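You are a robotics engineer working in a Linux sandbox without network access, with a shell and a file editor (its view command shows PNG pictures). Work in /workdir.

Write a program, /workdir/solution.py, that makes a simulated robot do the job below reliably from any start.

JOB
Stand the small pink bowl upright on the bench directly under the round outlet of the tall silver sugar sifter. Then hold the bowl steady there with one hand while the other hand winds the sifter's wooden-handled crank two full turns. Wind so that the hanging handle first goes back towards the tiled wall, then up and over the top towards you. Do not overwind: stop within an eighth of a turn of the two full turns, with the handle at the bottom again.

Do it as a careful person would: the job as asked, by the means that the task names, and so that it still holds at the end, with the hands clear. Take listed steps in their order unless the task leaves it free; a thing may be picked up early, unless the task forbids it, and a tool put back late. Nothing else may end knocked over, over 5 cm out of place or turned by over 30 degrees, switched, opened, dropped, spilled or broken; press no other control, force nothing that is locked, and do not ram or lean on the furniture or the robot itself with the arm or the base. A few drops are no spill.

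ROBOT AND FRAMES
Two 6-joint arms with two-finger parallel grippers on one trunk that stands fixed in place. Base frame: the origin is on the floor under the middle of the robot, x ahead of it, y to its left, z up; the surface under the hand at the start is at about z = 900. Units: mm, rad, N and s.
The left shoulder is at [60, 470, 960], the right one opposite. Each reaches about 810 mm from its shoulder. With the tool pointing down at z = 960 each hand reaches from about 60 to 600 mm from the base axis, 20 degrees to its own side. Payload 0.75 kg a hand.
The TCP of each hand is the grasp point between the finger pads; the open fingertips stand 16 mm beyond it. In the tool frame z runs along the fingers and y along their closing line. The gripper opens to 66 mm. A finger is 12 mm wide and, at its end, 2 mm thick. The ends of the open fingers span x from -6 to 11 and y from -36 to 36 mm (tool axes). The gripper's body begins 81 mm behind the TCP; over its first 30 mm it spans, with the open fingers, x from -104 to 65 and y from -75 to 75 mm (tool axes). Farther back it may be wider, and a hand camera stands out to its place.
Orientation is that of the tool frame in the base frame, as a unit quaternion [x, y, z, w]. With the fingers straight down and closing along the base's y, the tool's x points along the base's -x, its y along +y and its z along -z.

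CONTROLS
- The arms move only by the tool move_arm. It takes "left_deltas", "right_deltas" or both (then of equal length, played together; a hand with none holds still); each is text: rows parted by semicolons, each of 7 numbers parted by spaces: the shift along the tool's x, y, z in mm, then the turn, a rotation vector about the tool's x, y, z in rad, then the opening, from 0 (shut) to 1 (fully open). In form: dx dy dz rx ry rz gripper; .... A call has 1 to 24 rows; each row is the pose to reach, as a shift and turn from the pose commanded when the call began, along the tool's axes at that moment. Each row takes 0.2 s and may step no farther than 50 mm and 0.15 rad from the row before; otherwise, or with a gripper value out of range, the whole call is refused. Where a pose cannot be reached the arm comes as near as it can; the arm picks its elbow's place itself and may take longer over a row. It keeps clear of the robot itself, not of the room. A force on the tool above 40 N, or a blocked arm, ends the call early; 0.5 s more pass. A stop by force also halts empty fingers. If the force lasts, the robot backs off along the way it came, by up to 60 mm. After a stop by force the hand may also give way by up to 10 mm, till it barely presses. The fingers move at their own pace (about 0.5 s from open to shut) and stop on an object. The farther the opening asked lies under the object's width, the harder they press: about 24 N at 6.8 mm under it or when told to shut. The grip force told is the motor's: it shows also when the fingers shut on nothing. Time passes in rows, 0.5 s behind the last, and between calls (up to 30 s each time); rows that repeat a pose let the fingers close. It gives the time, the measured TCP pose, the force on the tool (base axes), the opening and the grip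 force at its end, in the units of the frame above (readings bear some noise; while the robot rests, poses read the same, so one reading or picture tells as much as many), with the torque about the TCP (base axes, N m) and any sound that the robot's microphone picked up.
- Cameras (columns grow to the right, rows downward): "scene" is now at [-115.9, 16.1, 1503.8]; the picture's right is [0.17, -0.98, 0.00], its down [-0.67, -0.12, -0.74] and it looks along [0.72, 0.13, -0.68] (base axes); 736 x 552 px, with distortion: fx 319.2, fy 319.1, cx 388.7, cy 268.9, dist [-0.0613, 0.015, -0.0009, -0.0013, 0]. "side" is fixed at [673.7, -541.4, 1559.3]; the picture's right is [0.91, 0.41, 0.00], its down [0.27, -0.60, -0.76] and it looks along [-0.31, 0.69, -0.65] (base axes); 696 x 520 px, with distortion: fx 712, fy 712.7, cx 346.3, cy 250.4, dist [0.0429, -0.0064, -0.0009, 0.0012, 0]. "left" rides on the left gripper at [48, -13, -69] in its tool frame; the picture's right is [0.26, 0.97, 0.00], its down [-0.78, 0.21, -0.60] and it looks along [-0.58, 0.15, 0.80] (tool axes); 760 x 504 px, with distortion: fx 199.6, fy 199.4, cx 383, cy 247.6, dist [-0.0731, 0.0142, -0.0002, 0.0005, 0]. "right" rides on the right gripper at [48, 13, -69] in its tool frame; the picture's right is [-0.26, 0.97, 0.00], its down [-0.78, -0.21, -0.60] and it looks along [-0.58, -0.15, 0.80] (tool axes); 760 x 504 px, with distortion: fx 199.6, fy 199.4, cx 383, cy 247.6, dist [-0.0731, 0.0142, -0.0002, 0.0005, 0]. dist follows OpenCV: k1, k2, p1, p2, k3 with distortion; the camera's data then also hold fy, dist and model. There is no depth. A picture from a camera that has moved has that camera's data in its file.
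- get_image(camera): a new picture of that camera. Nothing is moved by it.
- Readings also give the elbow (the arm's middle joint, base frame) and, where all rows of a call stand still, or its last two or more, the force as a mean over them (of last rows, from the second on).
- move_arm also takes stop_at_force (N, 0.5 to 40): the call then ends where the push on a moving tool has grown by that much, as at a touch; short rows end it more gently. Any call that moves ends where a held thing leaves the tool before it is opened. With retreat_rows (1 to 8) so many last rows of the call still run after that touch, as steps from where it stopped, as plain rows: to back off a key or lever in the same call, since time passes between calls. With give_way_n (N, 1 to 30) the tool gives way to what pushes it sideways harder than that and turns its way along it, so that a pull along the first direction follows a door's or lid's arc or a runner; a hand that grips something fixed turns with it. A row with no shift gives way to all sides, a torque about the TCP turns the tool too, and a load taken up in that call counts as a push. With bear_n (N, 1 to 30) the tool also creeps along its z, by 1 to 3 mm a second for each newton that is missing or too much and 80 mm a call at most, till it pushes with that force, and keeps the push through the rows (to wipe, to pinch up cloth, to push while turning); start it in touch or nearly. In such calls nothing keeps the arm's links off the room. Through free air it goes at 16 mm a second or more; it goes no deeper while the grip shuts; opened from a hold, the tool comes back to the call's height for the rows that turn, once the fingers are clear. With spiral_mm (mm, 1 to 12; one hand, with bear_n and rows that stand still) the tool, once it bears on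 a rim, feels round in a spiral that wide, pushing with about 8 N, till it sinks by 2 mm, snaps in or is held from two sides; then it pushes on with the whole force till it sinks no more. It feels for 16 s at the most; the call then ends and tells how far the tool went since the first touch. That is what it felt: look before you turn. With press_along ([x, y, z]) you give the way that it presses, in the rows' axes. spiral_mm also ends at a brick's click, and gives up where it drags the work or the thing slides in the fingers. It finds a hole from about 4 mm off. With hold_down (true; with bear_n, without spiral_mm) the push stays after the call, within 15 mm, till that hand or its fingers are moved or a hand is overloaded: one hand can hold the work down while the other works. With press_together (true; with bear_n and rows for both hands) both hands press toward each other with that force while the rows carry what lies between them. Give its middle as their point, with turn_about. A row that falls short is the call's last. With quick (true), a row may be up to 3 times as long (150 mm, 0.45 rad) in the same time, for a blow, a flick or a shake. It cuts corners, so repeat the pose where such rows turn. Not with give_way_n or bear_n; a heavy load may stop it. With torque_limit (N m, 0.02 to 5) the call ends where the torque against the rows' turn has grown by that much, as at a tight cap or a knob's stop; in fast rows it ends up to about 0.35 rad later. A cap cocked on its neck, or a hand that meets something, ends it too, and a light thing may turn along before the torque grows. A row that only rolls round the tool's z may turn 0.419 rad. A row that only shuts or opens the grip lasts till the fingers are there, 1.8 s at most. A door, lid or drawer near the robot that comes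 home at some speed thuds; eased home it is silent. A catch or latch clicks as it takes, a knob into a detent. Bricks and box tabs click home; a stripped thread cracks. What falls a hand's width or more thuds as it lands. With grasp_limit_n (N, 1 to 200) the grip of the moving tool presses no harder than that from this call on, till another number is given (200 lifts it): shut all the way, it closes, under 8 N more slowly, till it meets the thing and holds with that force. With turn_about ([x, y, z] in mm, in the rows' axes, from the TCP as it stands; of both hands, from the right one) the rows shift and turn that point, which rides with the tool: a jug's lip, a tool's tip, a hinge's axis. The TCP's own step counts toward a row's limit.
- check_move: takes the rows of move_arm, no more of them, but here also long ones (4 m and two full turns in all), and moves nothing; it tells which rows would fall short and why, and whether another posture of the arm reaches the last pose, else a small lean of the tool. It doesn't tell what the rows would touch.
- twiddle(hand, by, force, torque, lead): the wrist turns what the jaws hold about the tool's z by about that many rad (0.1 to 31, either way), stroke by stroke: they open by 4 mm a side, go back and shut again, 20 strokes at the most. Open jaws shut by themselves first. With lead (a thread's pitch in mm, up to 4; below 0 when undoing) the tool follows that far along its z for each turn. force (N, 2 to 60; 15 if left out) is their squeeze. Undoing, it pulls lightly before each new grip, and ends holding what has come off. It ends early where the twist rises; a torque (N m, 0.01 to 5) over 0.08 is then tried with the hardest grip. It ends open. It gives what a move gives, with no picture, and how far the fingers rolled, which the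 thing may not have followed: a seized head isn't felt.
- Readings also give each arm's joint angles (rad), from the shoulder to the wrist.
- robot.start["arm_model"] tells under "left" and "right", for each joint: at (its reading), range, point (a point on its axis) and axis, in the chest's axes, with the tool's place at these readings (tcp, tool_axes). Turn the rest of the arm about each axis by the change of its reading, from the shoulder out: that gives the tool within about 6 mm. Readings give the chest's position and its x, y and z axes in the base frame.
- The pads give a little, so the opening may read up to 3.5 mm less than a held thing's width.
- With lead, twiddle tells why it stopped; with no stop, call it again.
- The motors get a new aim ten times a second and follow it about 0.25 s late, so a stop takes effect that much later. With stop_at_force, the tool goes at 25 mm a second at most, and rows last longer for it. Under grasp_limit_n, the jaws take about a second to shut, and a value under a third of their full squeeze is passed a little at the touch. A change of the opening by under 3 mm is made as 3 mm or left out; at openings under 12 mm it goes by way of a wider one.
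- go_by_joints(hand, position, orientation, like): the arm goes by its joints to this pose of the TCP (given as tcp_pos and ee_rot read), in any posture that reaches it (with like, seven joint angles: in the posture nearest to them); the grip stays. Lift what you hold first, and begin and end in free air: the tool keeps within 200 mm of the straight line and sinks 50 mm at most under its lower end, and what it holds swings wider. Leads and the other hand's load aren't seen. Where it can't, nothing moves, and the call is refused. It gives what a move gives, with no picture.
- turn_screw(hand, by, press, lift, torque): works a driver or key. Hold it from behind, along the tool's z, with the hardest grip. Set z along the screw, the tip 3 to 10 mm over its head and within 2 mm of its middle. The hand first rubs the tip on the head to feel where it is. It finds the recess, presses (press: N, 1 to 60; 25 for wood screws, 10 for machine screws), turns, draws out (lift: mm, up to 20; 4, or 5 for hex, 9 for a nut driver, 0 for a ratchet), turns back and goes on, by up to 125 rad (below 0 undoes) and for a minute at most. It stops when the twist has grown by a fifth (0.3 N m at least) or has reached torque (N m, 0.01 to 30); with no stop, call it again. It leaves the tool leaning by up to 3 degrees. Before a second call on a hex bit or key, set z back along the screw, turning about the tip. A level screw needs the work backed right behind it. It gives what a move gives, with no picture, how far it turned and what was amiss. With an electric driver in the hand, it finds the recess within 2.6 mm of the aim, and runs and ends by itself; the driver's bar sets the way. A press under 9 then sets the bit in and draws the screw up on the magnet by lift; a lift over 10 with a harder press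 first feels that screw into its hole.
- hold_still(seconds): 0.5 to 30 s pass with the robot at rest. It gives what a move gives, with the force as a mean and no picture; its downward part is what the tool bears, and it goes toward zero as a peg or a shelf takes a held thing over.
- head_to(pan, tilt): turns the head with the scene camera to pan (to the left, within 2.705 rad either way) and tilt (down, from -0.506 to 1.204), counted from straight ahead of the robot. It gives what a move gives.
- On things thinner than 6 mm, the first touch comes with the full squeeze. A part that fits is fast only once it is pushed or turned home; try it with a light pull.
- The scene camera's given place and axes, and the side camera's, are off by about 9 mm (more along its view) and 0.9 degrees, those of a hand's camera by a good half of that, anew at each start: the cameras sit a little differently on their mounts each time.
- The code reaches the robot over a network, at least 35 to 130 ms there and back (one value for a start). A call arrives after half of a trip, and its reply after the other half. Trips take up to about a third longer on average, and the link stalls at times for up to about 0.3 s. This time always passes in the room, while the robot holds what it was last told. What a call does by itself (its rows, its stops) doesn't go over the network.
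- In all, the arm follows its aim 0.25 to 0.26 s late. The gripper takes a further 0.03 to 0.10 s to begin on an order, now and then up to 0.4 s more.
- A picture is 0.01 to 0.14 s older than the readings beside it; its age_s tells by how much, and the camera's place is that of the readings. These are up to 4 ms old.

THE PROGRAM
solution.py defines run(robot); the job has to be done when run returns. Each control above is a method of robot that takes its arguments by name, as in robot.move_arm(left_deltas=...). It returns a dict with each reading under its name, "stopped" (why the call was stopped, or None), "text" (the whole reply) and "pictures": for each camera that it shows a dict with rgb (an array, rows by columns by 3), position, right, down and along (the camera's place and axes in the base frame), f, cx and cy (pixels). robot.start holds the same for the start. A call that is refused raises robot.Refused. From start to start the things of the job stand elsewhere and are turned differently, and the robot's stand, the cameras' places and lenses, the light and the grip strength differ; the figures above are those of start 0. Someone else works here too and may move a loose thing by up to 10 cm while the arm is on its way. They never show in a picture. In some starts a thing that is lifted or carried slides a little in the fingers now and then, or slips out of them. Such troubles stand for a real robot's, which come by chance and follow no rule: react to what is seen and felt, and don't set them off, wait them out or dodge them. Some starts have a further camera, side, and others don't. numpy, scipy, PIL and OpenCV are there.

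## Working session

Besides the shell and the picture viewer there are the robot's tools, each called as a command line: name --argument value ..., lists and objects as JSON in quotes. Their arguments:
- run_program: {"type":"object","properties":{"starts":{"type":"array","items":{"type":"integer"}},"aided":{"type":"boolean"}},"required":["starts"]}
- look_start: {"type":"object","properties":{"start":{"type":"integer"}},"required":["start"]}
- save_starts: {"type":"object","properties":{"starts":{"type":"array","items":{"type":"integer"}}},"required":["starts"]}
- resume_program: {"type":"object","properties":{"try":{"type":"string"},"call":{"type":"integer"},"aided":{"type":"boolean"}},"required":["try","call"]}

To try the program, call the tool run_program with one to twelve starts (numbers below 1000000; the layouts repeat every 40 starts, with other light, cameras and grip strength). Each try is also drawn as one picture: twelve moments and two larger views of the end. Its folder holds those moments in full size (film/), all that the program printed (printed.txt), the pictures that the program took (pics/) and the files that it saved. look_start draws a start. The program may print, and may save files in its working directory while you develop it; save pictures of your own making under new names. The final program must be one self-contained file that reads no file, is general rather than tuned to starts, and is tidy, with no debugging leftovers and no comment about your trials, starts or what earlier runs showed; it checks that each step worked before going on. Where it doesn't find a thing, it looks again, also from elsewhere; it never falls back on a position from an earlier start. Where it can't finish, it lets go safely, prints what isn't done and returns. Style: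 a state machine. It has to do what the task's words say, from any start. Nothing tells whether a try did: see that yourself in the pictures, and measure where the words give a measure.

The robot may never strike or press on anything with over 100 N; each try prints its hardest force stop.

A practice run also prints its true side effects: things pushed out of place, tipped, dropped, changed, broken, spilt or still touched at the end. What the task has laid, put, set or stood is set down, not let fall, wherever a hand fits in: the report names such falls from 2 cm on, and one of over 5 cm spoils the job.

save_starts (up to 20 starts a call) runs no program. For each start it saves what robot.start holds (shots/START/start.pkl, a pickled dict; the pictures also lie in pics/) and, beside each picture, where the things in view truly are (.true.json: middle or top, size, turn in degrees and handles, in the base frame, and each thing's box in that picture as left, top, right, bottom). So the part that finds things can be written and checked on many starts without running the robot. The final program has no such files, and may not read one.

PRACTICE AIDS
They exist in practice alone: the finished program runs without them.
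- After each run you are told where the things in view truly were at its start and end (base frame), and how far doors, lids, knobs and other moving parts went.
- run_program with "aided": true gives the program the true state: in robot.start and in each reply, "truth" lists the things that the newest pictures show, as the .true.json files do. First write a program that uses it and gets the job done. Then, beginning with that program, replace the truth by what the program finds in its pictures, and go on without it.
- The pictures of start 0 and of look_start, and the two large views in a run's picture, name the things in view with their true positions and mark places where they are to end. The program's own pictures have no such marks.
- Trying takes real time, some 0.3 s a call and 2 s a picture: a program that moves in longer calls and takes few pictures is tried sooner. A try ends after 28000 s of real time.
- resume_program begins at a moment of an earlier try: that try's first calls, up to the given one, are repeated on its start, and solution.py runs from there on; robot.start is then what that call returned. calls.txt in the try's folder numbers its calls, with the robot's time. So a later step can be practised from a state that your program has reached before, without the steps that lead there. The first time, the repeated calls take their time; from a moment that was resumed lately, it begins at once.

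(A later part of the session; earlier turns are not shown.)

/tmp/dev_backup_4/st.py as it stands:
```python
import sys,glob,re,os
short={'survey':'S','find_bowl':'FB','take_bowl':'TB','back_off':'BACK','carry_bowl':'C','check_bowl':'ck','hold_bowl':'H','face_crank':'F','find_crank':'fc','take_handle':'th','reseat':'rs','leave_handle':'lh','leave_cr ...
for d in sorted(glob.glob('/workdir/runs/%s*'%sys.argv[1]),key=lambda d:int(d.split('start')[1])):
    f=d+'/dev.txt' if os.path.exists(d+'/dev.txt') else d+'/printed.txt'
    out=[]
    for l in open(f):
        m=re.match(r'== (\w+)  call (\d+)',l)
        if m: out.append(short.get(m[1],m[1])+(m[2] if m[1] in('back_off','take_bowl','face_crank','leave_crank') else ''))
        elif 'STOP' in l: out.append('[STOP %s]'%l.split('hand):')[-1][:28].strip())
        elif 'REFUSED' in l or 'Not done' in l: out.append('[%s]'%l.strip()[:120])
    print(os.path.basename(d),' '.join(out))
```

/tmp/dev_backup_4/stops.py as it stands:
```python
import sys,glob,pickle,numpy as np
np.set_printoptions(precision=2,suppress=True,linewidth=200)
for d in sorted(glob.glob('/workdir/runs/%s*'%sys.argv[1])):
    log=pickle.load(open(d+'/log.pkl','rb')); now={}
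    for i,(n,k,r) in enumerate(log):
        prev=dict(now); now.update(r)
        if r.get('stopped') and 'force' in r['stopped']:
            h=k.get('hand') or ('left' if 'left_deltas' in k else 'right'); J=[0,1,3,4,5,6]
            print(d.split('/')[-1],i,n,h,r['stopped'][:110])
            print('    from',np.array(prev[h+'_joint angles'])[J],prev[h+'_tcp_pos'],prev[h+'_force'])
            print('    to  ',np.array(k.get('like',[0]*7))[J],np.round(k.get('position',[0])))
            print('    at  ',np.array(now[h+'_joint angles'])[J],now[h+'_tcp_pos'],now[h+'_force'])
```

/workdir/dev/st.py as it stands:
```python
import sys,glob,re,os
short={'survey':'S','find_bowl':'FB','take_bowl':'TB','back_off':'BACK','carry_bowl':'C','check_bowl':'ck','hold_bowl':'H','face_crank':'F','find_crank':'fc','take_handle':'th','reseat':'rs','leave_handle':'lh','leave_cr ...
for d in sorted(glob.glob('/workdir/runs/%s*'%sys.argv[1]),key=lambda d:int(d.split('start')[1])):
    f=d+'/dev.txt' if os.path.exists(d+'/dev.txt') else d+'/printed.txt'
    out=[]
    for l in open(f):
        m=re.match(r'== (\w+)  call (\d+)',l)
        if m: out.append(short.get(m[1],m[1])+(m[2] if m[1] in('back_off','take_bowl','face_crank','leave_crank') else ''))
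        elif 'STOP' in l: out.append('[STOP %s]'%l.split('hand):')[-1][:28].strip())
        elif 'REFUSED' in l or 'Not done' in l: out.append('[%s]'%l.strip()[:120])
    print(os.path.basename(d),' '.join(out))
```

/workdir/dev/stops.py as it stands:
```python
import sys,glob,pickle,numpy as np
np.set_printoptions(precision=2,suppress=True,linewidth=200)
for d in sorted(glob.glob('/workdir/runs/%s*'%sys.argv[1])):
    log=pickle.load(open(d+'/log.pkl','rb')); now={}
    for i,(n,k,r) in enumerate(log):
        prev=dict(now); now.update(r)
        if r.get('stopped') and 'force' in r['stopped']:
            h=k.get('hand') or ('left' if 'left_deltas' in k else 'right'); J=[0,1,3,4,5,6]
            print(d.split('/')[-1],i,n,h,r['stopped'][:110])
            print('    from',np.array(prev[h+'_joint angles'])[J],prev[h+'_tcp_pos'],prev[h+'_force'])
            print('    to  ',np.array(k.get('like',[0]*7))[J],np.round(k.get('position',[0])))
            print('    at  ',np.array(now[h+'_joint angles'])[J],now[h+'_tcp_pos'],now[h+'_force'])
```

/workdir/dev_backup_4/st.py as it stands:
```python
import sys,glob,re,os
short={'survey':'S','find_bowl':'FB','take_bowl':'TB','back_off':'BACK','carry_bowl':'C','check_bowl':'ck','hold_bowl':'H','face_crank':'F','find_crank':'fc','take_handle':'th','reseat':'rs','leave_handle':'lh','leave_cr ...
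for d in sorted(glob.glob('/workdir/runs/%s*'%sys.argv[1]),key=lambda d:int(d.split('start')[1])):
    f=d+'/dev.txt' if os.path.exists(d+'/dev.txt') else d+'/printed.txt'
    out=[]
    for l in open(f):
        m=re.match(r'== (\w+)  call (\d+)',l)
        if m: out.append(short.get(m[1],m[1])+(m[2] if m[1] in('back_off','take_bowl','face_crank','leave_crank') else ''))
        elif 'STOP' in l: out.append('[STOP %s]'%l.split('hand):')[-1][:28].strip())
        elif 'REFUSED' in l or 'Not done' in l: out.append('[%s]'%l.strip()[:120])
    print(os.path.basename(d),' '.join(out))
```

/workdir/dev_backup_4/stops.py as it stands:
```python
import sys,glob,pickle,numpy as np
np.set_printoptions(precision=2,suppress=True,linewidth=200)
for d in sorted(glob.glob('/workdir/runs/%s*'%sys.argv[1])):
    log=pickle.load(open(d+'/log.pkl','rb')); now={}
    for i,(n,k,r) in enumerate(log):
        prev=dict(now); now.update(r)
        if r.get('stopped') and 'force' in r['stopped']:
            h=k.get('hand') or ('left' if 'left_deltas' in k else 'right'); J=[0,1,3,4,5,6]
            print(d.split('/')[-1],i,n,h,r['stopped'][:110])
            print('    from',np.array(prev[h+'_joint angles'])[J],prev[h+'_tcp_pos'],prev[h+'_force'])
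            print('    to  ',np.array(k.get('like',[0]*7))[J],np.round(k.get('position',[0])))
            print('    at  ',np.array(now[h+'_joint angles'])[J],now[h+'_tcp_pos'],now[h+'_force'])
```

run_program --starts '[41,44,45,46,53,54,58,61,66,74,76,79]' --aided true

```text
start 41: the program ran to its end; ended at 253 s after 209 calls; force stops 0; side effects: none; picture: runs/036_start41/film.png
truly, at the start (base frame, mm): small bowl middle [436.0, 62.0, 928.0], turned -128.0 degrees; sugar sifter stand top [590.0, 20.0, 900.0], turned -180.0 degrees; sugar sifter crank middle [590.0, -65.0, 1033.0], turned to 0.0 degrees (shut 0.0, open 360.0); egg wash bowl middle [390.0, -200.0, 920.0], turned 180.0 degrees; plum pastry middle [369.0, 210.0, 915.0]; chilled pie in its tin middle [512.0, -200.0, 915.0], turned 180.0 degrees; poppy seed mill crank middle [590.0, 345.0, 1033.0], turned to 0.0 degrees (shut 0.0, open 360.0)
truly, at the end (base frame, mm): small bowl middle [591.0, 21.0, 928.0], turned -109.0 degrees; sugar sifter stand top [590.0, 20.0, 900.0], turned -180.0 degrees; sugar sifter crank middle [595.0, -65.0, 1033.0], turned to 724.3 degrees (shut 0.0, open 360.0); glazing brush middle [685.0, -210.0, 906.0], turned -90.0 degrees; dough ball middle [710.0, -380.0, 919.0]; chilled pie in its tin middle [512.0, -200.0, 915.0], turned 180.0 degrees; plum pastry middle [369.0, 210.0, 915.0]; dough ball middle [710.0, -500.0, 920.0]; poppy seed mill crank middle [590.0, 345.0, 1033.0], turned to 0.0 degrees (shut 0.0, open 360.0); baking tray middle [740.0, -500.0, 908.0], turned -90.0 degrees; rolling pin middle [530.0, -500.0, 928.0], turned -90.0 degrees; egg wash bowl middle [390.0, -200.0, 920.0], turned 180.0 degrees;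 small steel bowl middle [590.0, 430.0, 930.0], turned 180.0 degrees; dough ball middle [710.0, -620.0, 919.0]; nozzle drawer middle [381.0, -400.0, 697.0], slid to 0.0 (shut 0.0, open 370.0)
truly, parts that move: sugar sifter crank turns from 0 (shut) to 360 (open) degrees: 0 at the start, -1 to 724.3 on the way, 724.3 at the end; poppy seed mill crank turns from 0 (shut) to 360 (open) degrees: 0 at the start, 0 to 0 on the way, 0 at the end; nozzle drawer slides from 0 (shut) to 370 (open) mm: 0 at the start, 0 to 0 on the way, 0 at the end

start 44: the program ran to its end; ended at 263 s after 211 calls; force stops 0; side effects: none; picture: runs/036_start44/film.png
truly, at the start (base frame, mm): small bowl middle [412.0, 85.0, 928.0], turned -26.0 degrees; sugar sifter stand top [590.0, 120.0, 900.0], turned 180.0 degrees; sugar sifter crank middle [590.0, 35.0, 1033.0], turned to 0.0 degrees (shut 0.0, open 360.0); egg wash bowl middle [390.0, -100.0, 920.0], turned 180.0 degrees; plum pastry middle [369.0, 310.0, 915.0]; chilled pie in its tin middle [512.0, -100.0, 915.0], turned 180.0 degrees; poppy seed mill crank middle [590.0, 445.0, 1033.0], turned to 0.0 degrees (shut 0.0, open 360.0); rolling pin middle [530.0, -400.0, 928.0], turned -90.0 degrees
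truly, at the end (base frame, mm): small bowl middle [589.0, 122.0, 928.0], turned 4.0 degrees; sugar sifter stand top [590.0, 120.0, 900.0], turned 180.0 degrees; sugar sifter crank middle [591.0, 35.0, 1033.0], turned to 720.4 degrees (shut 0.0, open 360.0); glazing brush middle [685.0, -110.0, 906.0], turned -90.0 degrees; dough ball middle [710.0, -280.0, 919.0]; chilled pie in its tin middle [512.0, -100.0, 915.0], turned 180.0 degrees; plum pastry middle [369.0, 310.0, 915.0]; dough ball middle [710.0, -400.0, 920.0]; poppy seed mill crank middle [590.0, 445.0, 1033.0], turned to 0.0 degrees (shut 0.0, open 360.0); baking tray middle [740.0, -400.0, 908.0], turned -90.0 degrees; rolling pin middle [530.0, -400.0, 928.0], turned -90.0 degrees; egg wash bowl middle [390.0, -100.0, 920.0], turned 180.0 degrees; dough ball middle [710.0, -520.0, 919.0]; small steel bowl middle [590.0, 530.0, 930.0], turned 180.0 degrees
truly, parts that move: sugar sifter crank turns from 0 (shut) to 360 (open) degrees: 0 at the start, -0.1 to 720.4 on the way, 720.4 at the end; poppy seed mill crank turns from 0 (shut) to 360 (open) degrees: 0 at the start, 0 to 0 on the way, 0 at the end; nozzle drawer slides from 0 (shut) to 370 (open) mm: 0 at the start, 0 to 0 on the way, 0 at the end

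start 45: the program ran to its end; ended at 233 s after 190 calls; force stops 0; side effects: none; picture: runs/036_start45/film.png
truly, at the start (base frame, mm): small bowl middle [491.0, 74.0, 928.0], turned -132.0 degrees; sugar sifter stand top [590.0, 20.0, 900.0], turned 180.0 degrees; sugar sifter crank middle [590.0, -65.0, 1033.0], turned to 0.0 degrees (shut 0.0, open 360.0); plum pastry middle [369.0, 210.0, 915.0]; egg wash bowl middle [390.0, -200.0, 920.0], turned 180.0 degrees; chilled pie in its tin middle [512.0, -200.0, 915.0], turned 180.0 degrees; poppy seed mill crank middle [590.0, 345.0, 1033.0], turned to 0.0 degrees (shut 0.0, open 360.0)
truly, at the end (base frame, mm): small bowl middle [589.0, 21.0, 928.0], turned -136.0 degrees; sugar sifter stand top [590.0, 20.0, 900.0], turned 180.0 degrees; sugar sifter crank middle [593.0, -65.0, 1033.0], turned to 722.4 degrees (shut 0.0, open 360.0); glazing brush middle [685.0, -210.0, 906.0], turned -90.0 degrees; dough ball middle [710.0, -380.0, 919.0]; chilled pie in its tin middle [512.0, -200.0, 915.0], turned 180.0 degrees; plum pastry middle [369.0, 210.0, 915.0]; dough ball middle [710.0, -500.0, 920.0]; poppy seed mill crank middle [590.0, 345.0, 1033.0], turned to 0.0 degrees (shut 0.0, open 360.0); baking tray middle [740.0, -500.0, 908.0], turned -90.0 degrees; rolling pin middle [530.0, -500.0, 928.0], turned -90.0 degrees; egg wash bowl middle [390.0, -200.0, 920.0], turned 180.0 degrees; small steel bowl middle [590.0, 430.0, 930.0], turned 180.0 degrees; dough ball middle [710.0, -620.0, 919.0]; nozzle drawer middle [381.0, -400.0, 697.0], slid to 0.0 (shut 0.0, open 370.0)
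truly, parts that move: sugar sifter crank turns from 0 (shut) to 360 (open) degrees: 0 at the start, 0 to 722.4 on the way, 722.4 at the end; poppy seed mill crank turns from 0 (shut) to 360 (open) degrees: 0 at the start, 0 to 0 on the way, 0 at the end; nozzle drawer slides from 0 (shut) to 370 (open) mm: 0 at the start, 0 to 0 on the way, 0 at the end

start 46: the program ran to its end; ended at 252 s after 205 calls; force stops 0; side effects: none; picture: runs/036_start46/film.png
truly, at the start (base frame, mm): small bowl middle [329.0, -61.0, 928.0], turned 45.0 degrees; sugar sifter stand top [590.0, 20.0, 900.0], turned 180.0 degrees; sugar sifter crank middle [590.0, -65.0, 1033.0], turned to 0.0 degrees (shut 0.0, open 360.0); egg wash bowl middle [390.0, -200.0, 920.0], turned 180.0 degrees; plum pastry middle [369.0, 210.0, 915.0]; chilled pie in its tin middle [512.0, -200.0, 915.0], turned 180.0 degrees; poppy seed mill crank middle [590.0, 345.0, 1033.0], turned to 0.0 degrees (shut 0.0, open 360.0)
truly, at the end (base frame, mm): small bowl middle [592.0, 20.0, 928.0], turned 76.0 degrees; sugar sifter stand top [590.0, 20.0, 900.0], turned 180.0 degrees; sugar sifter crank middle [595.0, -65.0, 1033.0], turned to 724.7 degrees (shut 0.0, open 360.0); glazing brush middle [685.0, -210.0, 906.0], turned -90.0 degrees; dough ball middle [710.0, -380.0, 919.0]; chilled pie in its tin middle [512.0, -200.0, 915.0], turned 180.0 degrees; plum pastry middle [369.0, 210.0, 915.0]; dough ball middle [710.0, -500.0, 920.0]; poppy seed mill crank middle [590.0, 345.0, 1033.0], turned to 0.0 degrees (shut 0.0, open 360.0); baking tray middle [740.0, -500.0, 908.0], turned -90.0 degrees; rolling pin middle [530.0, -500.0, 928.0], turned -90.0 degrees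; egg wash bowl middle [390.0, -200.0, 920.0], turned 180.0 degrees; small steel bowl middle [590.0, 430.0, 930.0], turned 180.0 degrees; dough ball middle [710.0, -620.0, 919.0]; nozzle drawer middle [381.0, -400.0, 697.0], slid to 0.0 (shut 0.0, open 370.0)
truly, parts that move: sugar sifter crank turns from 0 (shut) to 360 (open) degrees: 0 at the start, 0 to 724.7 on the way, 724.7 at the end; poppy seed mill crank turns from 0 (shut) to 360 (open) degrees: 0 at the start, 0 to 0 on the way, 0 at the end; nozzle drawer slides from 0 (shut) to 370 (open) mm: 0 at the start, 0 to 0 on the way, 0 at the end

start 53: the program ran to its end; ended at 418 s after 329 calls; force stops 2, the hardest at 44 N; side effects: none; picture: runs/036_start53/film.png
truly, at the start (base frame, mm): small bowl middle [479.0, 102.0, 928.0], turned -119.0 degrees; sugar sifter stand top [640.0, 120.0, 900.0], turned -180.0 degrees; sugar sifter crank middle [640.0, 35.0, 1033.0], turned to 0.0 degrees (shut 0.0, open 360.0); egg wash bowl middle [440.0, -100.0, 920.0], turned 180.0 degrees; plum pastry middle [419.0, 310.0, 915.0]; chilled pie in its tin middle [562.0, -100.0, 915.0], turned 180.0 degrees; poppy seed mill crank middle [640.0, 445.0, 1033.0], turned to 0.0 degrees (shut 0.0, open 360.0)
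truly, at the end (base frame, mm): small bowl middle [636.0, 118.0, 928.0], turned -80.0 degrees; sugar sifter stand top [640.0, 120.0, 900.0], turned -180.0 degrees; sugar sifter crank middle [657.0, 35.0, 1035.0], turned to 734.3 degrees (shut 0.0, open 360.0); glazing brush middle [735.0, -110.0, 906.0], turned -90.0 degrees; dough ball middle [760.0, -280.0, 919.0]; chilled pie in its tin middle [562.0, -100.0, 915.0], turned 180.0 degrees; plum pastry middle [419.0, 310.0, 915.0]; dough ball middle [760.0, -400.0, 920.0]; baking tray middle [790.0, -400.0, 908.0], turned -90.0 degrees; poppy seed mill crank middle [640.0, 445.0, 1033.0], turned to 0.0 degrees (shut 0.0, open 360.0); rolling pin middle [580.0, -400.0, 928.0], turned -90.0 degrees; egg wash bowl middle [440.0, -100.0, 920.0], turned 180.0 degrees; dough ball middle [760.0, -520.0, 919.0]; small steel bowl middle [640.0, 530.0, 930.0], turned 180.0 degrees; nozzle drawer middle [431.0, -300.0, 697.0], slid to 0.0 (shut 0.0, open 370.0)
truly, parts that move: sugar sifter crank turns from 0 (shut) to 360 (open) degrees: 0 at the start, -2.9 to 736.2 on the way, 734.3 at the end; poppy seed mill crank turns from 0 (shut) to 360 (open) degrees: 0 at the start, 0 to 0 on the way, 0 at the end; nozzle drawer slides from 0 (shut) to 370 (open) mm: 0 at the start, 0 to 0 on the way, 0 at the end

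start 54: the program ran to its end; ended at 251 s after 199 calls; force stops 0; side effects: none; picture: runs/036_start54/film.png
truly, at the start (base frame, mm): small bowl middle [383.0, -18.0, 928.0], turned -61.0 degrees; sugar sifter stand top [590.0, 20.0, 900.0], turned 180.0 degrees; sugar sifter crank middle [590.0, -65.0, 1033.0], turned to 0.0 degrees (shut 0.0, open 360.0); egg wash bowl middle [390.0, -200.0, 920.0], turned 180.0 degrees; plum pastry middle [369.0, 210.0, 915.0]; chilled pie in its tin middle [512.0, -200.0, 915.0], turned 180.0 degrees; poppy seed mill crank middle [590.0, 345.0, 1033.0], turned to 0.0 degrees (shut 0.0, open 360.0)
truly, at the end (base frame, mm): small bowl middle [588.0, 20.0, 928.0], turned -47.0 degrees; sugar sifter stand top [590.0, 20.0, 900.0], turned 180.0 degrees; sugar sifter crank middle [593.0, -65.0, 1033.0], turned to 722.2 degrees (shut 0.0, open 360.0); glazing brush middle [685.0, -210.0, 906.0], turned -90.0 degrees; dough ball middle [710.0, -380.0, 919.0]; chilled pie in its tin middle [512.0, -200.0, 915.0], turned 180.0 degrees; plum pastry middle [369.0, 210.0, 915.0]; dough ball middle [710.0, -500.0, 920.0]; poppy seed mill crank middle [590.0, 345.0, 1033.0], turned to 0.0 degrees (shut 0.0, open 360.0); baking tray middle [740.0, -500.0, 908.0], turned -90.0 degrees; rolling pin middle [530.0, -500.0, 928.0], turned -90.0 degrees; egg wash bowl middle [390.0, -200.0, 920.0], turned 180.0 degrees; small steel bowl middle [590.0, 430.0, 930.0], turned 180.0 degrees; dough ball middle [710.0, -620.0, 919.0]; nozzle drawer middle [381.0, -400.0, 697.0], slid to 0.0 (shut 0.0, open 370.0)
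truly, parts that move: sugar sifter crank turns from 0 (shut) to 360 (open) degrees: 0 at the start, 0 to 722.2 on the way, 722.2 at the end; poppy seed mill crank turns from 0 (shut) to 360 (open) degrees: 0 at the start, 0 to 0 on the way, 0 at the end; nozzle drawer slides from 0 (shut) to 370 (open) mm: 0 at the start, 0 to 0 on the way, 0 at the end

start 58: the program ran to its end; ended at 309 s after 240 calls; force stops 0; side effects: none; picture: runs/036_start58/film.png
truly, at the start (base frame, mm): small bowl middle [417.0, 18.0, 928.0], turned -107.0 degrees; sugar sifter stand top [640.0, 70.0, 900.0], turned 180.0 degrees; sugar sifter crank middle [640.0, -15.0, 1033.0], turned to 0.0 degrees (shut 0.0, open 360.0); egg wash bowl middle [440.0, -150.0, 920.0], turned 180.0 degrees; plum pastry middle [419.0, 260.0, 915.0]; chilled pie in its tin middle [562.0, -150.0, 915.0], turned 180.0 degrees
truly, at the end (base frame, mm): small bowl middle [640.0, 72.0, 928.0], turned -86.0 degrees; sugar sifter stand top [640.0, 70.0, 900.0], turned 180.0 degrees; sugar sifter crank middle [641.0, -15.0, 1033.0], turned to 720.4 degrees (shut 0.0, open 360.0); glazing brush middle [735.0, -160.0, 906.0], turned -90.0 degrees; dough ball middle [760.0, -330.0, 919.0]; chilled pie in its tin middle [562.0, -150.0, 915.0], turned 180.0 degrees; plum pastry middle [419.0, 260.0, 915.0]; dough ball middle [760.0, -450.0, 920.0]; poppy seed mill crank middle [640.0, 395.0, 1033.0], turned to 0.0 degrees (shut 0.0, open 360.0); baking tray middle [790.0, -450.0, 908.0], turned -90.0 degrees; rolling pin middle [580.0, -450.0, 928.0], turned -90.0 degrees; egg wash bowl middle [440.0, -150.0, 920.0], turned 180.0 degrees; dough ball middle [760.0,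 -570.0, 919.0]; small steel bowl middle [640.0, 480.0, 930.0], turned 180.0 degrees
truly, parts that move: sugar sifter crank turns from 0 (shut) to 360 (open) degrees: 0 at the start, 0 to 720.4 on the way, 720.4 at the end; poppy seed mill crank turns from 0 (shut) to 360 (open) degrees: 0 at the start, 0 to 0 on the way, 0 at the end; nozzle drawer slides from 0 (shut) to 370 (open) mm: 0 at the start, 0 to 0 on the way, 0 at the end

start 61: the program ran to its end; ended at 266 s after 209 calls; force stops 0; side effects: none; picture: runs/036_start61/film.png
truly, at the start (base frame, mm): small bowl middle [385.0, 102.0, 928.0], turned 15.0 degrees; sugar sifter stand top [590.0, 70.0, 900.0], turned 180.0 degrees; sugar sifter crank middle [590.0, -15.0, 1033.0], turned to 0.0 degrees (shut 0.0, open 360.0); egg wash bowl middle [390.0, -150.0, 920.0], turned 180.0 degrees; plum pastry middle [369.0, 260.0, 915.0]; chilled pie in its tin middle [512.0, -150.0, 915.0], turned 180.0 degrees; poppy seed mill crank middle [590.0, 395.0, 1033.0], turned to 0.0 degrees (shut 0.0, open 360.0)
truly, at the end (base frame, mm): small bowl middle [592.0, 71.0, 928.0], turned 34.0 degrees; sugar sifter stand top [590.0, 70.0, 900.0], turned 180.0 degrees; sugar sifter crank middle [593.0, -15.0, 1033.0], turned to 722.9 degrees (shut 0.0, open 360.0); glazing brush middle [685.0, -160.0, 906.0], turned -90.0 degrees; dough ball middle [710.0, -330.0, 919.0]; chilled pie in its tin middle [512.0, -150.0, 915.0], turned 180.0 degrees; plum pastry middle [369.0, 260.0, 915.0]; dough ball middle [710.0, -450.0, 920.0]; poppy seed mill crank middle [590.0, 395.0, 1033.0], turned to 0.0 degrees (shut 0.0, open 360.0); baking tray middle [740.0, -450.0, 908.0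], turned -90.0 degrees; rolling pin middle [530.0, -450.0, 928.0], turned -90.0 degrees; egg wash bowl middle [390.0, -150.0, 920.0], turned 180.0 degrees; small steel bowl middle [590.0, 480.0, 930.0], turned 180.0 degrees; dough ball middle [710.0, -570.0, 919.0]; nozzle drawer middle [381.0, -350.0, 697.0], slid to 0.0 (shut 0.0, open 370.0)
truly, parts that move: sugar sifter crank turns from 0 (shut) to 360 (open) degrees: 0 at the start, 0 to 722.9 on the way, 722.9 at the end; poppy seed mill crank turns from 0 (shut) to 360 (open) degrees: 0 at the start, 0 to 0 on the way, 0 at the end; nozzle drawer slides from 0 (shut) to 370 (open) mm: 0 at the start, 0 to 0 on the way, 0 at the end

start 66: the program ran to its end; ended at 342 s after 256 calls; force stops 1, the hardest at 40 N; side effects: none; picture: runs/036_start66/film.png
truly, at the start (base frame, mm): small bowl middle [545.0, 70.0, 928.0], turned 11.0 degrees; sugar sifter stand top [640.0, 120.0, 900.0], turned -180.0 degrees; sugar sifter crank middle [640.0, 35.0, 1033.0], turned to 0.0 degrees (shut 0.0, open 360.0); egg wash bowl middle [440.0, -100.0, 920.0], turned 180.0 degrees; plum pastry middle [419.0, 310.0, 915.0]; chilled pie in its tin middle [562.0, -100.0, 915.0], turned 180.0 degrees
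truly, at the end (base frame, mm): small bowl middle [640.0, 119.0, 928.0], turned 32.0 degrees; sugar sifter stand top [640.0, 120.0, 900.0], turned -180.0 degrees; sugar sifter crank middle [640.0, 35.0, 1033.0], turned to 719.8 degrees (shut 0.0, open 360.0); glazing brush middle [735.0, -110.0, 906.0], turned -90.0 degrees; dough ball middle [760.0, -280.0, 919.0]; plum pastry middle [419.0, 310.0, 915.0]; chilled pie in its tin middle [562.0, -100.0, 915.0], turned 180.0 degrees; dough ball middle [760.0, -400.0, 920.0]; baking tray middle [790.0, -400.0, 908.0], turned -90.0 degrees; poppy seed mill crank middle [640.0, 445.0, 1033.0], turned to 0.0 degrees (shut 0.0, open 360.0); rolling pin middle [580.0, -400.0, 928.0], turned -90.0 degrees; egg wash bowl middle [440.0, -100.0, 920.0], turned 180.0 degrees; dough ball middle [760.0, -520.0, 919.0]; small steel bowl middle [640.0, 530.0, 930.0], turned 180.0 degrees
truly, parts that move: sugar sifter crank turns from 0 (shut) to 360 (open) degrees: 0 at the start, -3.2 to 719.8 on the way, 719.8 at the end; poppy seed mill crank turns from 0 (shut) to 360 (open) degrees: 0 at the start, 0 to 0 on the way, 0 at the end; nozzle drawer slides from 0 (shut) to 370 (open) mm: 0 at the start, 0 to 0 on the way, 0 at the end

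start 74: the program ran to its end; ended at 281 s after 215 calls; force stops 0; side effects: none; picture: runs/036_start74/film.png
truly, at the start (base frame, mm): small bowl middle [411.0, -20.0, 928.0], turned 90.0 degrees; sugar sifter stand top [640.0, 20.0, 900.0], turned 180.0 degrees; sugar sifter crank middle [640.0, -65.0, 1033.0], turned to 0.0 degrees (shut 0.0, open 360.0); plum pastry middle [419.0, 210.0, 915.0]; egg wash bowl middle [440.0, -200.0, 920.0], turned 180.0 degrees; chilled pie in its tin middle [562.0, -200.0, 915.0], turned 180.0 degrees; poppy seed mill crank middle [640.0, 345.0, 1033.0], turned to 0.0 degrees (shut 0.0, open 360.0)
truly, at the end (base frame, mm): small bowl middle [639.0, 22.0, 928.0], turned 136.0 degrees; sugar sifter stand top [640.0, 20.0, 900.0], turned 180.0 degrees; sugar sifter crank middle [642.0, -65.0, 1033.0], turned to 722.1 degrees (shut 0.0, open 360.0); glazing brush middle [735.0, -210.0, 906.0], turned -90.0 degrees; dough ball middle [760.0, -380.0, 919.0]; plum pastry middle [419.0, 210.0, 915.0]; chilled pie in its tin middle [562.0, -200.0, 915.0], turned 180.0 degrees; dough ball middle [760.0, -500.0, 920.0]; baking tray middle [790.0, -500.0, 908.0], turned -90.0 degrees; poppy seed mill crank middle [640.0, 345.0, 1033.0], turned to 0.0 degrees (shut 0.0, open 360.0); rolling pin middle [580.0, -500.0, 928.0], turned -90.0 degrees; egg wash bowl middle [440.0, -200.0, 920.0], turned 180.0 degrees; dough ball middle [760.0, -620.0, 919.0]; small steel bowl middle [640.0, 430.0, 930.0], turned 180.0 degrees; nozzle drawer middle [431.0, -400.0, 697.0], slid to 0.0 (shut 0.0, open 370.0)
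truly, parts that move: sugar sifter crank turns from 0 (shut) to 360 (open) degrees: 0 at the start, 0 to 722.2 on the way, 722.1 at the end; poppy seed mill crank turns from 0 (shut) to 360 (open) degrees: 0 at the start, 0 to 0 on the way, 0 at the end; nozzle drawer slides from 0 (shut) to 370 (open) mm: 0 at the start, 0 to 0 on the way, 0 at the end

start 76: the program ran to its end; ended at 254 s after 205 calls; force stops 0; side effects: none; picture: runs/036_start76/film.png
truly, at the start (base frame, mm): small bowl middle [398.0, 13.0, 928.0], turned 59.0 degrees; sugar sifter stand top [640.0, 20.0, 900.0], turned 180.0 degrees; sugar sifter crank middle [640.0, -65.0, 1033.0], turned to 0.0 degrees (shut 0.0, open 360.0); egg wash bowl middle [440.0, -200.0, 920.0], turned 180.0 degrees; plum pastry middle [419.0, 210.0, 915.0]; chilled pie in its tin middle [562.0, -200.0, 915.0], turned 180.0 degrees
truly, at the end (base frame, mm): small bowl middle [637.0, 22.0, 928.0], turned 90.0 degrees; sugar sifter stand top [640.0, 20.0, 900.0], turned 180.0 degrees; sugar sifter crank middle [641.0, -65.0, 1033.0], turned to 721.3 degrees (shut 0.0, open 360.0); glazing brush middle [735.0, -210.0, 906.0], turned -90.0 degrees; dough ball middle [760.0, -380.0, 919.0]; chilled pie in its tin middle [562.0, -200.0, 915.0], turned 180.0 degrees; plum pastry middle [419.0, 210.0, 915.0]; dough ball middle [760.0, -500.0, 920.0]; baking tray middle [790.0, -500.0, 908.0], turned -90.0 degrees; poppy seed mill crank middle [640.0, 345.0, 1033.0], turned to 0.0 degrees (shut 0.0, open 360.0); rolling pin middle [580.0, -500.0, 928.0], turned -90.0 degrees; egg wash bowl middle [440.0, -200.0, 920.0], turned 180.0 degrees; dough ball middle [760.0, -620.0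, 919.0]; small steel bowl middle [640.0, 430.0, 930.0], turned 180.0 degrees; nozzle drawer middle [431.0, -400.0, 697.0], slid to 0.0 (shut 0.0, open 370.0)
truly, parts that move: sugar sifter crank turns from 0 (shut) to 360 (open) degrees: 0 at the start, 0 to 721.3 on the way, 721.3 at the end; poppy seed mill crank turns from 0 (shut) to 360 (open) degrees: 0 at the start, 0 to 0 on the way, 0 at the end; nozzle drawer slides from 0 (shut) to 370 (open) mm: 0 at the start, 0 to 0 on the way, 0 at the end

start 79: the program ran to its end; ended at 270 s after 205 calls; force stops 0; side effects: none; picture: runs/036_start79/film.png
truly, at the start (base frame, mm): small bowl middle [422.0, 44.0, 928.0], turned 148.0 degrees; sugar sifter stand top [590.0, 120.0, 900.0], turned 180.0 degrees; sugar sifter crank middle [590.0, 35.0, 1033.0], turned to 0.0 degrees (shut 0.0, open 360.0); egg wash bowl middle [390.0, -100.0, 920.0], turned 180.0 degrees; plum pastry middle [369.0, 310.0, 915.0]; chilled pie in its tin middle [512.0, -100.0, 915.0], turned 180.0 degrees; poppy seed mill crank middle [590.0, 445.0, 1033.0], turned to 0.0 degrees (shut 0.0, open 360.0); rolling pin middle [530.0, -400.0, 928.0], turned -90.0 degrees
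truly, at the end (base frame, mm): small bowl middle [592.0, 121.0, 928.0], turned -175.0 degrees; sugar sifter stand top [590.0, 120.0, 900.0], turned 180.0 degrees; sugar sifter crank middle [596.0, 35.0, 1034.0], turned to 725.0 degrees (shut 0.0, open 360.0); glazing brush middle [685.0, -110.0, 906.0], turned -90.0 degrees; dough ball middle [710.0, -280.0, 919.0]; plum pastry middle [369.0, 310.0, 915.0]; chilled pie in its tin middle [512.0, -100.0, 915.0], turned 180.0 degrees; dough ball middle [710.0, -400.0, 920.0]; poppy seed mill crank middle [590.0, 445.0, 1033.0], turned to 0.0 degrees (shut 0.0, open 360.0); baking tray middle [740.0, -400.0, 908.0], turned -90.0 degrees; rolling pin middle [530.0, -400.0, 928.0], turned -90.0 degrees; egg wash bowl middle [390.0, -100.0, 920.0], turned 180.0 degrees; dough ball middle [710.0, -520.0, 919.0]; small steel bowl middle [590.0, 530.0, 930.0], turned 180.0 degrees
truly, parts that move: sugar sifter crank turns from 0 (shut) to 360 (open) degrees: 0 at the start, 0 to 725 on the way, 725 at the end; poppy seed mill crank turns from 0 (shut) to 360 (open) degrees: 0 at the start, 0 to 0 on the way, 0 at the end; nozzle drawer slides from 0 (shut) to 370 (open) mm: 0 at the start, 0 to 0 on the way, 0 at the end
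```

```bash
cd /workdir; python dev/st.py 036; python dev/stops.py 036; cut -c1-175 runs/036_start53/dev.txt | head -150
```

```text
036_start41 S FB TB21 C ck TB43 C ck H F67 fc th lh98 fc th rs lh155 fc th rs lh198 fc END
036_start44 S FB TB20 C ck TB38 C [STOP the held thing left the too] BACK50 TB54 C ck H F76 fc th lh112 fc th lh164 fc th lh200 fc END
036_start45 S FB TB20 C ck TB38 C ck H F60 fc th lh92 fc th lh143 fc th lh179 fc END
036_start46 S FB TB20 C ck TB42 C ck H F62 fc th lh94 fc th rs lh151 fc th rs lh194 fc END
036_start53 S FB TB23 TB29 C ck TB50 C ck H F74 fc th [STOP the force on the tool passe] lh111 fc th lh140 fc th lh162 fc th rs lh184 fc th [STOP the force on the tool passe] lh215 fc th lh244 fc th lh267 fc th rs lh296 fc th rs [STOP the held thing left the too] lh318 fc END
036_start54 S FB TB20 C ck TB36 C ck H F64 fc th lh96 fc th rs lh153 fc th lh188 fc END
036_start58 S FB TB20 BACK22 FB TB30 C ck TB50 C ck H F74 fc th lh112 fc th rs lh142 fc th rs lh186 fc th rs lh229 fc END
036_start61 S FB TB21 C ck TB41 C ck H F65 fc th lh99 fc th rs lh156 fc th rs lh198 fc END
036_start66 S FB TB23 C ck TB44 C ck H F69 fc th lh102 fc th lh133 fc th [STOP the force on the tool passe] lh177 fc th lh209 fc th lh245 fc END
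036_start74 S FB TB20 C ck TB38 C ck H F63 fc th lh112 fc th lh166 fc th lh204 fc END
036_start76 S FB TB21 TB27 C ck TB47 C ck H F72 fc th lh106 fc th lh158 fc th lh194 fc END
036_start79 S FB TB20 C ck TB41 C ck H F67 fc th lh102 fc th lh155 fc th rs lh194 fc END
036_start53 110 go_by_joints right stopped (right hand): the force on the tool passed its limit at 44 N (the readings are from after the stop); t
    from [ 0.59  1.17  0.39  0.05 -0.21  1.44] [722.2, -32.8, 1073.6] [-23.5, -13.5, -17.9]
    to   [ 0.61  1.11  0.35  0.06 -0.42  1.35] [ 692.  -39. 1175.]
    at   [ 0.59  1.2   0.38  0.05 -0.32  1.4 ] [720.6, -35.0, 1076.0] [1.5, 1.6, 0.4]
036_start53 214 go_by_joints right stopped (right hand): the force on the tool passed its limit at 43 N (the readings are from after the stop); t
    from [ 0.59  1.14  0.39  0.05 -0.1   1.51] [721.9, -29.4, 1070.5] [-17.2, -6.6, -18.2]
    to   [ 0.6   1.08  0.35  0.06 -0.29  1.43] [ 698.  -37. 1176.]
    at   [ 0.59  1.16  0.37  0.06 -0.21  1.43] [720.9, -33.1, 1084.7] [16.0, 8.4, 0.3]
036_start66 176 go_by_joints right stopped (right hand): the force on the tool passed its limit at 40 N (the readings are from after the stop); t
    from [0.61 1.13 0.37 0.04 0.12 1.54] [710.9, -12.7, 1047.6] [6.7, 4.7, -7.4]
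    to   [ 0.6   1.07  0.35  0.02 -0.03  1.51] [ 706.  -24. 1132.]
    at   [ 0.61  1.14  0.39  0.   -0.01  1.51] [715.2, -17.0, 1055.0] [17.1, 12.1, 2.8]
== survey  call 0 t=0
scene sifter [648.3 123.4 908.4] 0.42362815141677856
== find_bowl  call 18 t=20
  21 bowl [496. 104. 928.] tilt 4 clear 0.48 pink 0.74 | tilt 0 err [17.  2. -0.] | gap 66.0
  23 l z [-12.  -5.   0.] [ 1.2 -0.6 -1.8] clear 0.48 n 758 spot [8. 3. 8.]
  23 bowl [487.  98. 927.] tilt 2 clear 0.43 pink 0.62 | tilt 0 err [ 8. -4. -1.] | gap 66.0
== take_bowl  call 23 t=27
dip 60 homing False
  25 bowl [485.  96. 925.] tilt 3 clear 0.73 pink 0.71 | tilt 0 err [ 6. -6. -3.] | gap 30.0
  27 bowl [472.  39. 930.] tilt 2 clear 0.50 pink 0.67 | tilt 0 err [ 5. -0.  2.] | gap 30.0
== take_bowl  call 29 t=36
dip 60 homing False
  31 bowl [473.  34. 928.] tilt 3 clear 0.58 pink 0.72 | tilt 0 err [ 6. -4.  0.] | gap 30.0
  33 bowl [473.  34. 923.] tilt 4 clear 0.57 pink 0.72 | tilt 0 err [ 6. -4. -5.] | gap 30.0
  35 bowl [469.  40. 927.] tilt 6 clear 0.54 pink 0.69 | tilt 0 err [ 2.  2. -1.] | gap 30.0
== carry_bowl  call 40 t=47
  43 bowl [471.  42. 942.] tilt 4 clear 0.50 pink 0.75 | tilt 0 err [3. 1. 3.] | gap 8.4
  45 bowl [521.  98. 940.] tilt 3 clear 0.43 pink 0.75 | tilt 2 err [ 3. -2.  3.] | gap 8.4
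== check_bowl  call 46 t=54
  48 bowl [521. 104. 931.] tilt 5 clear 0.63 pink 0.78 | tilt 0 err [3. 2. 3.] | gap 30.4
miss [118.6  19.1   0. ]
== take_bowl  call 50 t=58
dip 42 homing True
  52 l z [ 2.  3. -1.] [-0.8  0.3 -0.3] clear 0.60 n 308 spot [ 0.  3. 10.]
  52 bowl [523. 104. 931.] tilt 3 clear 0.65 pink 0.83 | tilt 0 err [5. 2. 3.] | gap 30.4
  55 l z [ 2. -1. -7.] [-0.7 -0.9 -0.1] clear 0.72 n 154 spot [ 1.  7. 10.]
  55 bowl [518. 105. 932.] tilt 4 clear 0.55 pink 0.81 | tilt 0 err [-0.  3.  4.] | gap 30.4
  57 l z [ 2. -1.  1.] [-2.   0.3  0.9] clear 0.65 n 75 spot [-2.  8.  5.]
  57 bowl [516. 107. 929.] tilt 1 clear 0.63 pink 0.65 | tilt 0 err [-2.  5.  1.] | gap 30.4
== carry_bowl  call 59 t=70
  62 l z [ 0. -2. -2.] [ 0.6 -0.9  0.2] clear 0.80 n 119 spot [-2.  7.  4.]
  62 bowl [517. 103. 937.] tilt 7 clear 0.40 pink 0.55 | tilt 4 err [-6.  0.  2.] | gap 8.2
  64 l z [-1. -1.  1.] [ 0.5 -0.5  0.1] clear 0.60 n 352 spot [-3.  6.  2.]
  64 bowl [598. 121. 938.] tilt 2 clear 0.40 pink 0.72 | tilt 5 err [-6.  3.  1.] | gap 8.2
  66 l z [-0. -1.  1.] [ 0.1 -0.4  0.2] clear 0.50 n 350 spot [-4.  5.  2.]
  66 bowl [637. 125. 937.] tilt 4 clear 0.38 pink 0.75 | tilt 5 err [-5.  3.  1.] | gap 8.0
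== check_bowl  call 68 t=81
  70 l z [-1. -2. -0.] [ 0.3 -0.6  0.9] clear 0.53 n 320 spot [-4.  5.  1.]
  70 bowl [640. 128. 928.] tilt 2 clear 0.53 pink 0.60 | tilt 0 err [-4.  5.  0.] | gap 30.0
miss [-4.3 -4.9  0. ]
== hold_bowl  call 70 t=82
  72 l z [-0. -2.  1.] [ 0.5 -0.4  0.9] clear 0.52 n 331 spot [-4.  4.  1.]
  72 bowl [649. 120. 929.] tilt 3 clear 0.38 pink 0.71 | tilt 0 err [-3.  4.  1.] | gap 3.6
miss [-13.1   2.2  -0. ]
  74 l z [-0.  0. -0.] [ 0.4 -0.1 -0.1] clear 0.59 n 348 spot [-4.  3.  1.]
  74 bowl [636. 121. 928.] tilt 1 clear 0.36 pink 0.78 | tilt 0 err [-3.  4.  0.] | gap 3.6
miss [-0.4  3.   0. ]
== face_crank  call 74 t=90
== find_crank  call 88 t=104
  89 r z [ 2. -1.  1.] [0.5 0.6 0.2] clear 0.52 n 333 spot [ 1.  2. -1.] angle -2 score 0.40 (true 0.0)
overlap -6.3
== take_handle  call 89 t=104
  93 r z [-4. -1.  1.] [-0.   0.5 -0.1] clear 0.55 n 464 spot [ 2.  2. -0.] angle -1 score 0.45 (true 0.0)
  99 r z [-7.  1.  4.] [ 0.5 -0.3 -0. ] clear 0.45 n 464 spot [ 1.  1. -0.] angle 19 score 0.40 (true 18.0)
       phase 31 lag 12 open 0 gap 19.8 | handle y -112 side -1.4 depth 9.7 | f [-23.  -8.  -7.] q [ 63. 110.  36.  24.  41. 170.]
  103 r z [-1. -1.  3.] [-0.2 -0.5  0.3] clear 0.58 n 535 spot [-0. -3.  0.] angle 46 score 0.42 (true 45.5)
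       phase 63 lag 18 open 31 gap 32.0 | handle y -132 side -7.3 depth 6.5 | f [-12.  -3. -12.] q [ 60. 111.  38.   5.  15. 170.]
  106 r z [-1.  0.  0.] [-0.2  0.2  0. ] clear 0.59 n 547 spot [-0. -4.  0.] angle 57 score 0.51 (true 56.4)
       phase 82 lag 24 open 31 gap 33.6 | handle y -138 side -7.5 depth 5.2 | f [ 11.   5. -11.] q [ 59. 113.  38.   1.   0. 162.]
  109 r z [-0.  0.  0.] [-0.4 -0.3  0.4] clear 0.61 n 456 spot [-0. -4.  1.] angle 63 score 0.45 (true 61.5)
       phase 100 lag 37 open 31 gap 34.6 | handle y -138 side -6.9 depth 2.5 | f [-24. -14. -18.] q [ 59. 117.  39.   5. -22. 144.]
   STOP call 110 stopped (right hand): the force on the tool passed its limit at 44 N (the readings are from after the stop); the commanded pose is now the measured on
  111 r z [2. 0. 2.] [-0.4  0.7  0.8] clear 0.65 n 435 spot [-0. -4.  1.] angle 79 score 0.50 (true 80.1)
       phase 109 lag 30 open 31 gap 41.8 | handle y -128 side 8.5 depth -17.3 | f [2. 2. 0.] q [ 59. 120.  38.   5. -32. 140.]
== leave_crank  call 111 t=134
== find_crank  call 115 t=141
  116 r z [ 1.  0. -2.] [ 0.7 -0.   0.7] clear 0.64 n 487 spot [ 1. -5.  0.] angle 76 score 0.56 (true 74.6)
overlap -1.8
== take_handle  call 116 t=141
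  119 r z [ 1.  0. -1.] [ 0.3 -0.   0.4] clear 0.64 n 483 spot [ 2. -6.  0.] angle 75 score 0.59 (true 74.6)
  125 r z [ 1. -0.  1.] [-0.2 -0.3  0.2] clear 0.65 n 482 spot [ 2. -6.  0.] angle 97 score 0.50 (true 95.7)
       phase 95 lag -2 open 31 gap 30.8 | handle y -128 side -3.5 depth -18.1 | f [11.  2. -2.] q [ 59. 111.  36.   8. -10. 151.]
  128 r z [1. 1. 0.] [-0.5 -0.1  0.6] clear 0.70 n 435 spot [ 2. -6.  0.] angle 111 score 0.56 (true 110.0)
       phase 114 lag 3 open 31 gap 30.6 | handle y -127 side -4.6 depth -19.6 | f [10.  2. -4.] q [ 59. 111.  36.   6. -22. 144.]
  131 r z [0. 1. 1.] [-0.1  0.1  0.1] clear 0.59 n 402 spot [ 3. -7.  0.] angle 131 score 0.41 (true 130.9)
       phase 134 lag 3 open 31 gap 30.4 | handle y -128 side -4.9 depth -15.0 | f [12.  5. -4.] q [ 60. 111.  36.   4. -34. 138.]
  134 r z [-1.  1. -1.] [ 0.2 -0.7  0.3] clear 0.48 n 343 spot [ 3. -7.  1.] angle 155 score 0.35 (true 154.1)
       phase 153 lag -2 open 31 gap 30.6 | handle y -129 side -3.0 depth -4.0 | f [-2. -2.  0.] q [ 61. 111.  36.  -8. -49. 139.]
  137 r z [1. 2. 1.] [ 0.1  0.1 -0.3] clear 0.51 n 380 spot [ 3. -7.  0.] angle 171 score 0.41 (true 170.8)
       phase 173 lag 2 open 31 gap 30.4 | handle y -122 side -3.4 depth -6.9 | f [8. 6. 1.] q [ 60. 113.  36. -27. -68. 144.]
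  140 r z [2. 2. 1.] [-0.3 -0.4  0.2] clear 0.46 n 344 spot [ 3. -7.  0.] angle 190 score 0.35 (true 190.0)
       phase 192 lag 2 open 31 gap 30.4 | handle y -119 side -3.3 depth -7.3 | f [12.  5.  2.] q [ 60. 117.  36. -34. -87. 135.]
== leave_crank  call 140 t=170
== find_crank  call 144 t=175
  145 r z [-0. -0.  2.] [-0.8 -0.4 -0.3] clear 0.60 n 234 spot [ 4. -7. -0.] angle 190 score 0.46 (true 190.5)
overlap -2.8
== take_handle  call 151 t=183
  153 r z [ 0.  1. -1.] [0.4 0.6 0.4] clear 0.48 n 778 spot [ 4. -7. -0.] angle 191 score 0.41 (true 190.5)
  159 r z [-3. -0.  4.] [0.1 0.6 0.1] clear 0.36 n 593 spot [ 4. -7.  0.] angle 216 score 0.31 (true 214.6)
       phase -136 lag 8 open 31 gap 31.2 | handle y -85 side 2.8 depth -19.8 | f [12.  8.  5.] q [ 66.  80.  35.  45.  82. 175.]
  162 r z [ 0.  1. -0.] [-0.1  0.8 -0.3] clear 0.37 n 497 spot [ 4. -7.  0.] angle 240 score 0.34 (true 239.1)
       phase -103 lag 17 open 31 gap 30.2 | handle y -64 side 15.6 depth -37.0 | f [-6. -4. 17.] q [ 68.  78.  36.  48. 101. 197.]
== leave_crank  call 162 t=197
== find_crank  call 166 t=202
  167 r z [ 1. -0.  2.] [-0.3  0.5 -0.1] clear 0.50 n 761 spot [ 4. -7.  1.] angle 242 score 0.33 (true 239.9)
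overlap -2.9
== take_handle  call 167 t=202
  172 r z [-0. -1. -0.] [0.2 0.4 0. ] clear 0.45 n 807 spot [ 4. -7.  2.] angle 241 score 0.35 (true 239.9)
  178 r z [-2. -1.  1.] [-0.3  0.8 -0.3] clear 0.37 n 697 spot [ 4. -7.  2.] angle 271 score 0.31 (true 270.4)
       phase -88 lag 1 open 0 gap 21.6 | handle y -106 side -0.9 depth 8.0 | f [6. 1. 2.] q [ 66.  85.  38.  45. 104. 204.]
  181 r z [ 0. -0. -2.] [-0.1 -0.4 -0.2] clear 0.39 n 628 spot [ 3. -7.  2.] angle 298 score 0.35 (true 298.1)
       phase -57 lag 5 open 0 gap 19.8 | handle y -113 side -0.2 depth 17.5 | f [-23. -14.   0.] q [ 65.  92.  38.  46. 103. 204.]
== reseat  call 181 t=222
== leave_crank  call 184 t=229
== find_crank  call 188 t=233
  189 r z [-2.  0. -2.] [ 0.2 -0.5 -0.3] clear 0.56 n 638 spot [ 3. -7.  2.] angle 299 score 0.44 (true 299.6)
overlap -2.6
== take_handle  call 189 t=233
  193 r z [-0.  0. -2.] [ 0.4 -0.3 -0.2] clear 0.53 n 530 spot [ 3. -7.  1.] angle 299 score 0.44 (true 299.6)
  199 r z [ 1. -1.  0.] [-0.1 -0.3  0.1] clear 0.41 n 566 spot [ 3. -7.  1.] angle 329 score 0.37 (true 329.9)
       phase -29 lag 2 open 0 gap 21.4 | handle y -108 side -1.5 depth 9.9 | f [-8.  1. -0.] q [ 63.  99.  36.  45.  90. 195.]
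  202 r z [ 2. -1.  0.] [ 0.6 -0.2  0.4] clear 0.51 n 460 spot [ 3. -7.  1.] angle 353 score 0.40 (true 353.8)
       phase 2 lag 10 open 0 gap 20.4 | handle y -109 side -2.0 depth 12.7 | f [-5.  2.  0.] q [ 62. 104.  37.  43.  68. 174.]
  206 r z [ 0. -1.  0.] [0.1 0.9 0.6] clear 0.54 n 456 spot [ 3. -7.  0.] angle 379 score 0.43 (true 378.8)
       phase 34 lag 15 open 31 gap 32.8 | handle y -118 side -7.2 depth 12.1 | f [-22.  -9.  -9.] q [ 62. 108.  38.  20.  40. 173.]
  209 r z [-0.  0.  2.] [-0.2 -0.3  0.6] clear 0.60 n 541 spot [ 4. -7.  0.] angle 404 score 0.52 (true 404.7)
       phase 65 lag 22 open 31 gap 33.8 | handle y -130 side -8.2 depth 5.6 | f [-23.  -6. -16.] q [ 60. 111.  38.   9.  17. 166.]
  212 r z [-1. -1.  1.] [-0.2  0.1  0.2] clear 0.61 n 547 spot [ 4. -7.  1.] angle 415 score 0.52 (true 415.6)
       phase 84 lag 28 open 31 gap 34.8 | handle y -137 side -7.3 depth 4.3 | f [-31.  -6. -18.] q [ 59. 112.  39.   5.  -0. 157.]
   STOP call 214 stopped (right hand): the force on the tool passed its limit at 43 N (the readings are from after the stop); the commanded pose is now the measured on
  215 r z [ 2. -0. -2.] [-0.8 -0.1  0.3] clear 0.65 n 469 spot [ 4. -7.  1.] angle 446 score 0.53 (true 445.3)
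       phase 102 lag 16 open 31 gap 44.4 | handle y -126 side 10.1 depth -19.0 | f [16.  8.  0.] q [ 59. 116.  37.   6. -21. 143.]
== leave_crank  call 215 t=269
== find_crank  call 219 t=276
  220 r z [-0.  0. -2.] [ 0.6 -0.4  0.6] clear 0.62 n 507 spot [ 4. -7.  1.] angle 441 score 0.57 (true 439.5)
overlap -2.6
== take_handle  call 220 t=276
  223 r z [ 1.  1. -3.] [0.3 0.2 0.6] clear 0.63 n 494 spot [ 4. -8.  0.] angle 440 score 0.56 (true 439.5)
  229 r z [-0. -1.  5.] [ 0.  -1.2  0.1] clear 0.65 n 499 spot [ 4. -8.  0.] angle 453 score 0.54 (true 454.2)
       phase 99 lag 6 open 31 gap 31.2 | handle y -126 side -4.3 depth -19.4 | f [-12.  -3.  -6.] q [ 59. 111.  36.   9.  -9. 150.]
  232 r z [ 1.  0. -0.] [-0.4 -0.1  0.4] clear 0.70 n 464 spot [ 4. -8.  0.] angle 471 score 0.49 (true 471.0)
       phase 117 lag 6 open 31 gap 31.0 | handle y -121 side -6.1 depth -23.7 | f [ 6.  3. -4.] q [ 60. 110.  38.   5. -24. 144.]
  235 r z [ 1.  3. -0.] [-0.4 -0.4  0.7] clear 0.63 n 375 spot [ 5. -8.  0.] angle 497 score 0.46 (true 496.0)
       phase 136 lag -1 open 31 gap 30.4 | handle y -123 side -3.6 depth -16.9 | f [21. 13. -1.] q [ 61. 111.  36.   1. -36. 139.]
  238 r z [-1.  1.  2.] [-0.1  0.2 -0.5] clear 0.59 n 359 spot [ 5. -8.  0.] angle 513 score 0.40 (true 513.7)
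       phase 155 lag 1 open 31 gap 31.2 | handle y -121 side -4.0 depth -11.4 | f [-11.  -9.  -1.] q [ 61. 111.  36. -11. -49. 141.]
  241 r z [-0.  2.  1.] [-0.3  0.1 -0.2] clear 0.52 n 346 spot [ 5. -8.  0.] angle 531 score 0.41 (true 531.6)
       phase 173 lag 2 open 31 gap 31.2 | handle y -119 side -4.2 depth -8.1 | f [-18. -15.  -4.] q [ 60. 114.  34. -28. -66. 145.]
  244 r z [1. 1. 1.] [-0.6  0.5  0.2] clear 0.46 n 326 spot [ 5. -8.  0.] angle 549 score 0.35 (true 549.7)
       phase 192 lag 3 open 31 gap 31.2 | handle y -120 side -4.2 depth -6.0 | f [-16. -17.  -1.] q [ 60. 116.  35. -34. -85. 136.]
== leave_crank  call 244 t=305
== find_crank  call 248 t=310
  249 r z [ 1. -0.  2.] [-0.8 -0.2 -0.3] clear 0.65 n 217 spot [ 5. -8.  0.] angle 551 score 0.47 (true 551.7)
overlap -3.4
== take_handle  call 255 t=319
  257 r z [ 2.  3. -3.] [0.5 0.  0.3] clear 0.50 n 777 spot [ 5. -8.  1.] angle 552 score 0.39 (true 551.7)
  263 r z [0. 0. 1.] [-0.2  0.6  0.7] clear 0.41 n 642 spot [ 5. -8.  1.] angle 572 score 0.38 (true 570.4)
       phase -139 lag 9 open 31 gap 30.6 | handle y -82 side 2.0 depth -24.8 | f [17. 12.  7.] q [ 66.  79.  38.  45.  78. 171.]
  266 r z [-1. -0.  3.] [-0.1  0.3 -0.2] clear 0.28 n 559 spot [ 5. -8.  2.] angle None (true 571.0)
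== leave_crank  call 267 t=337
```

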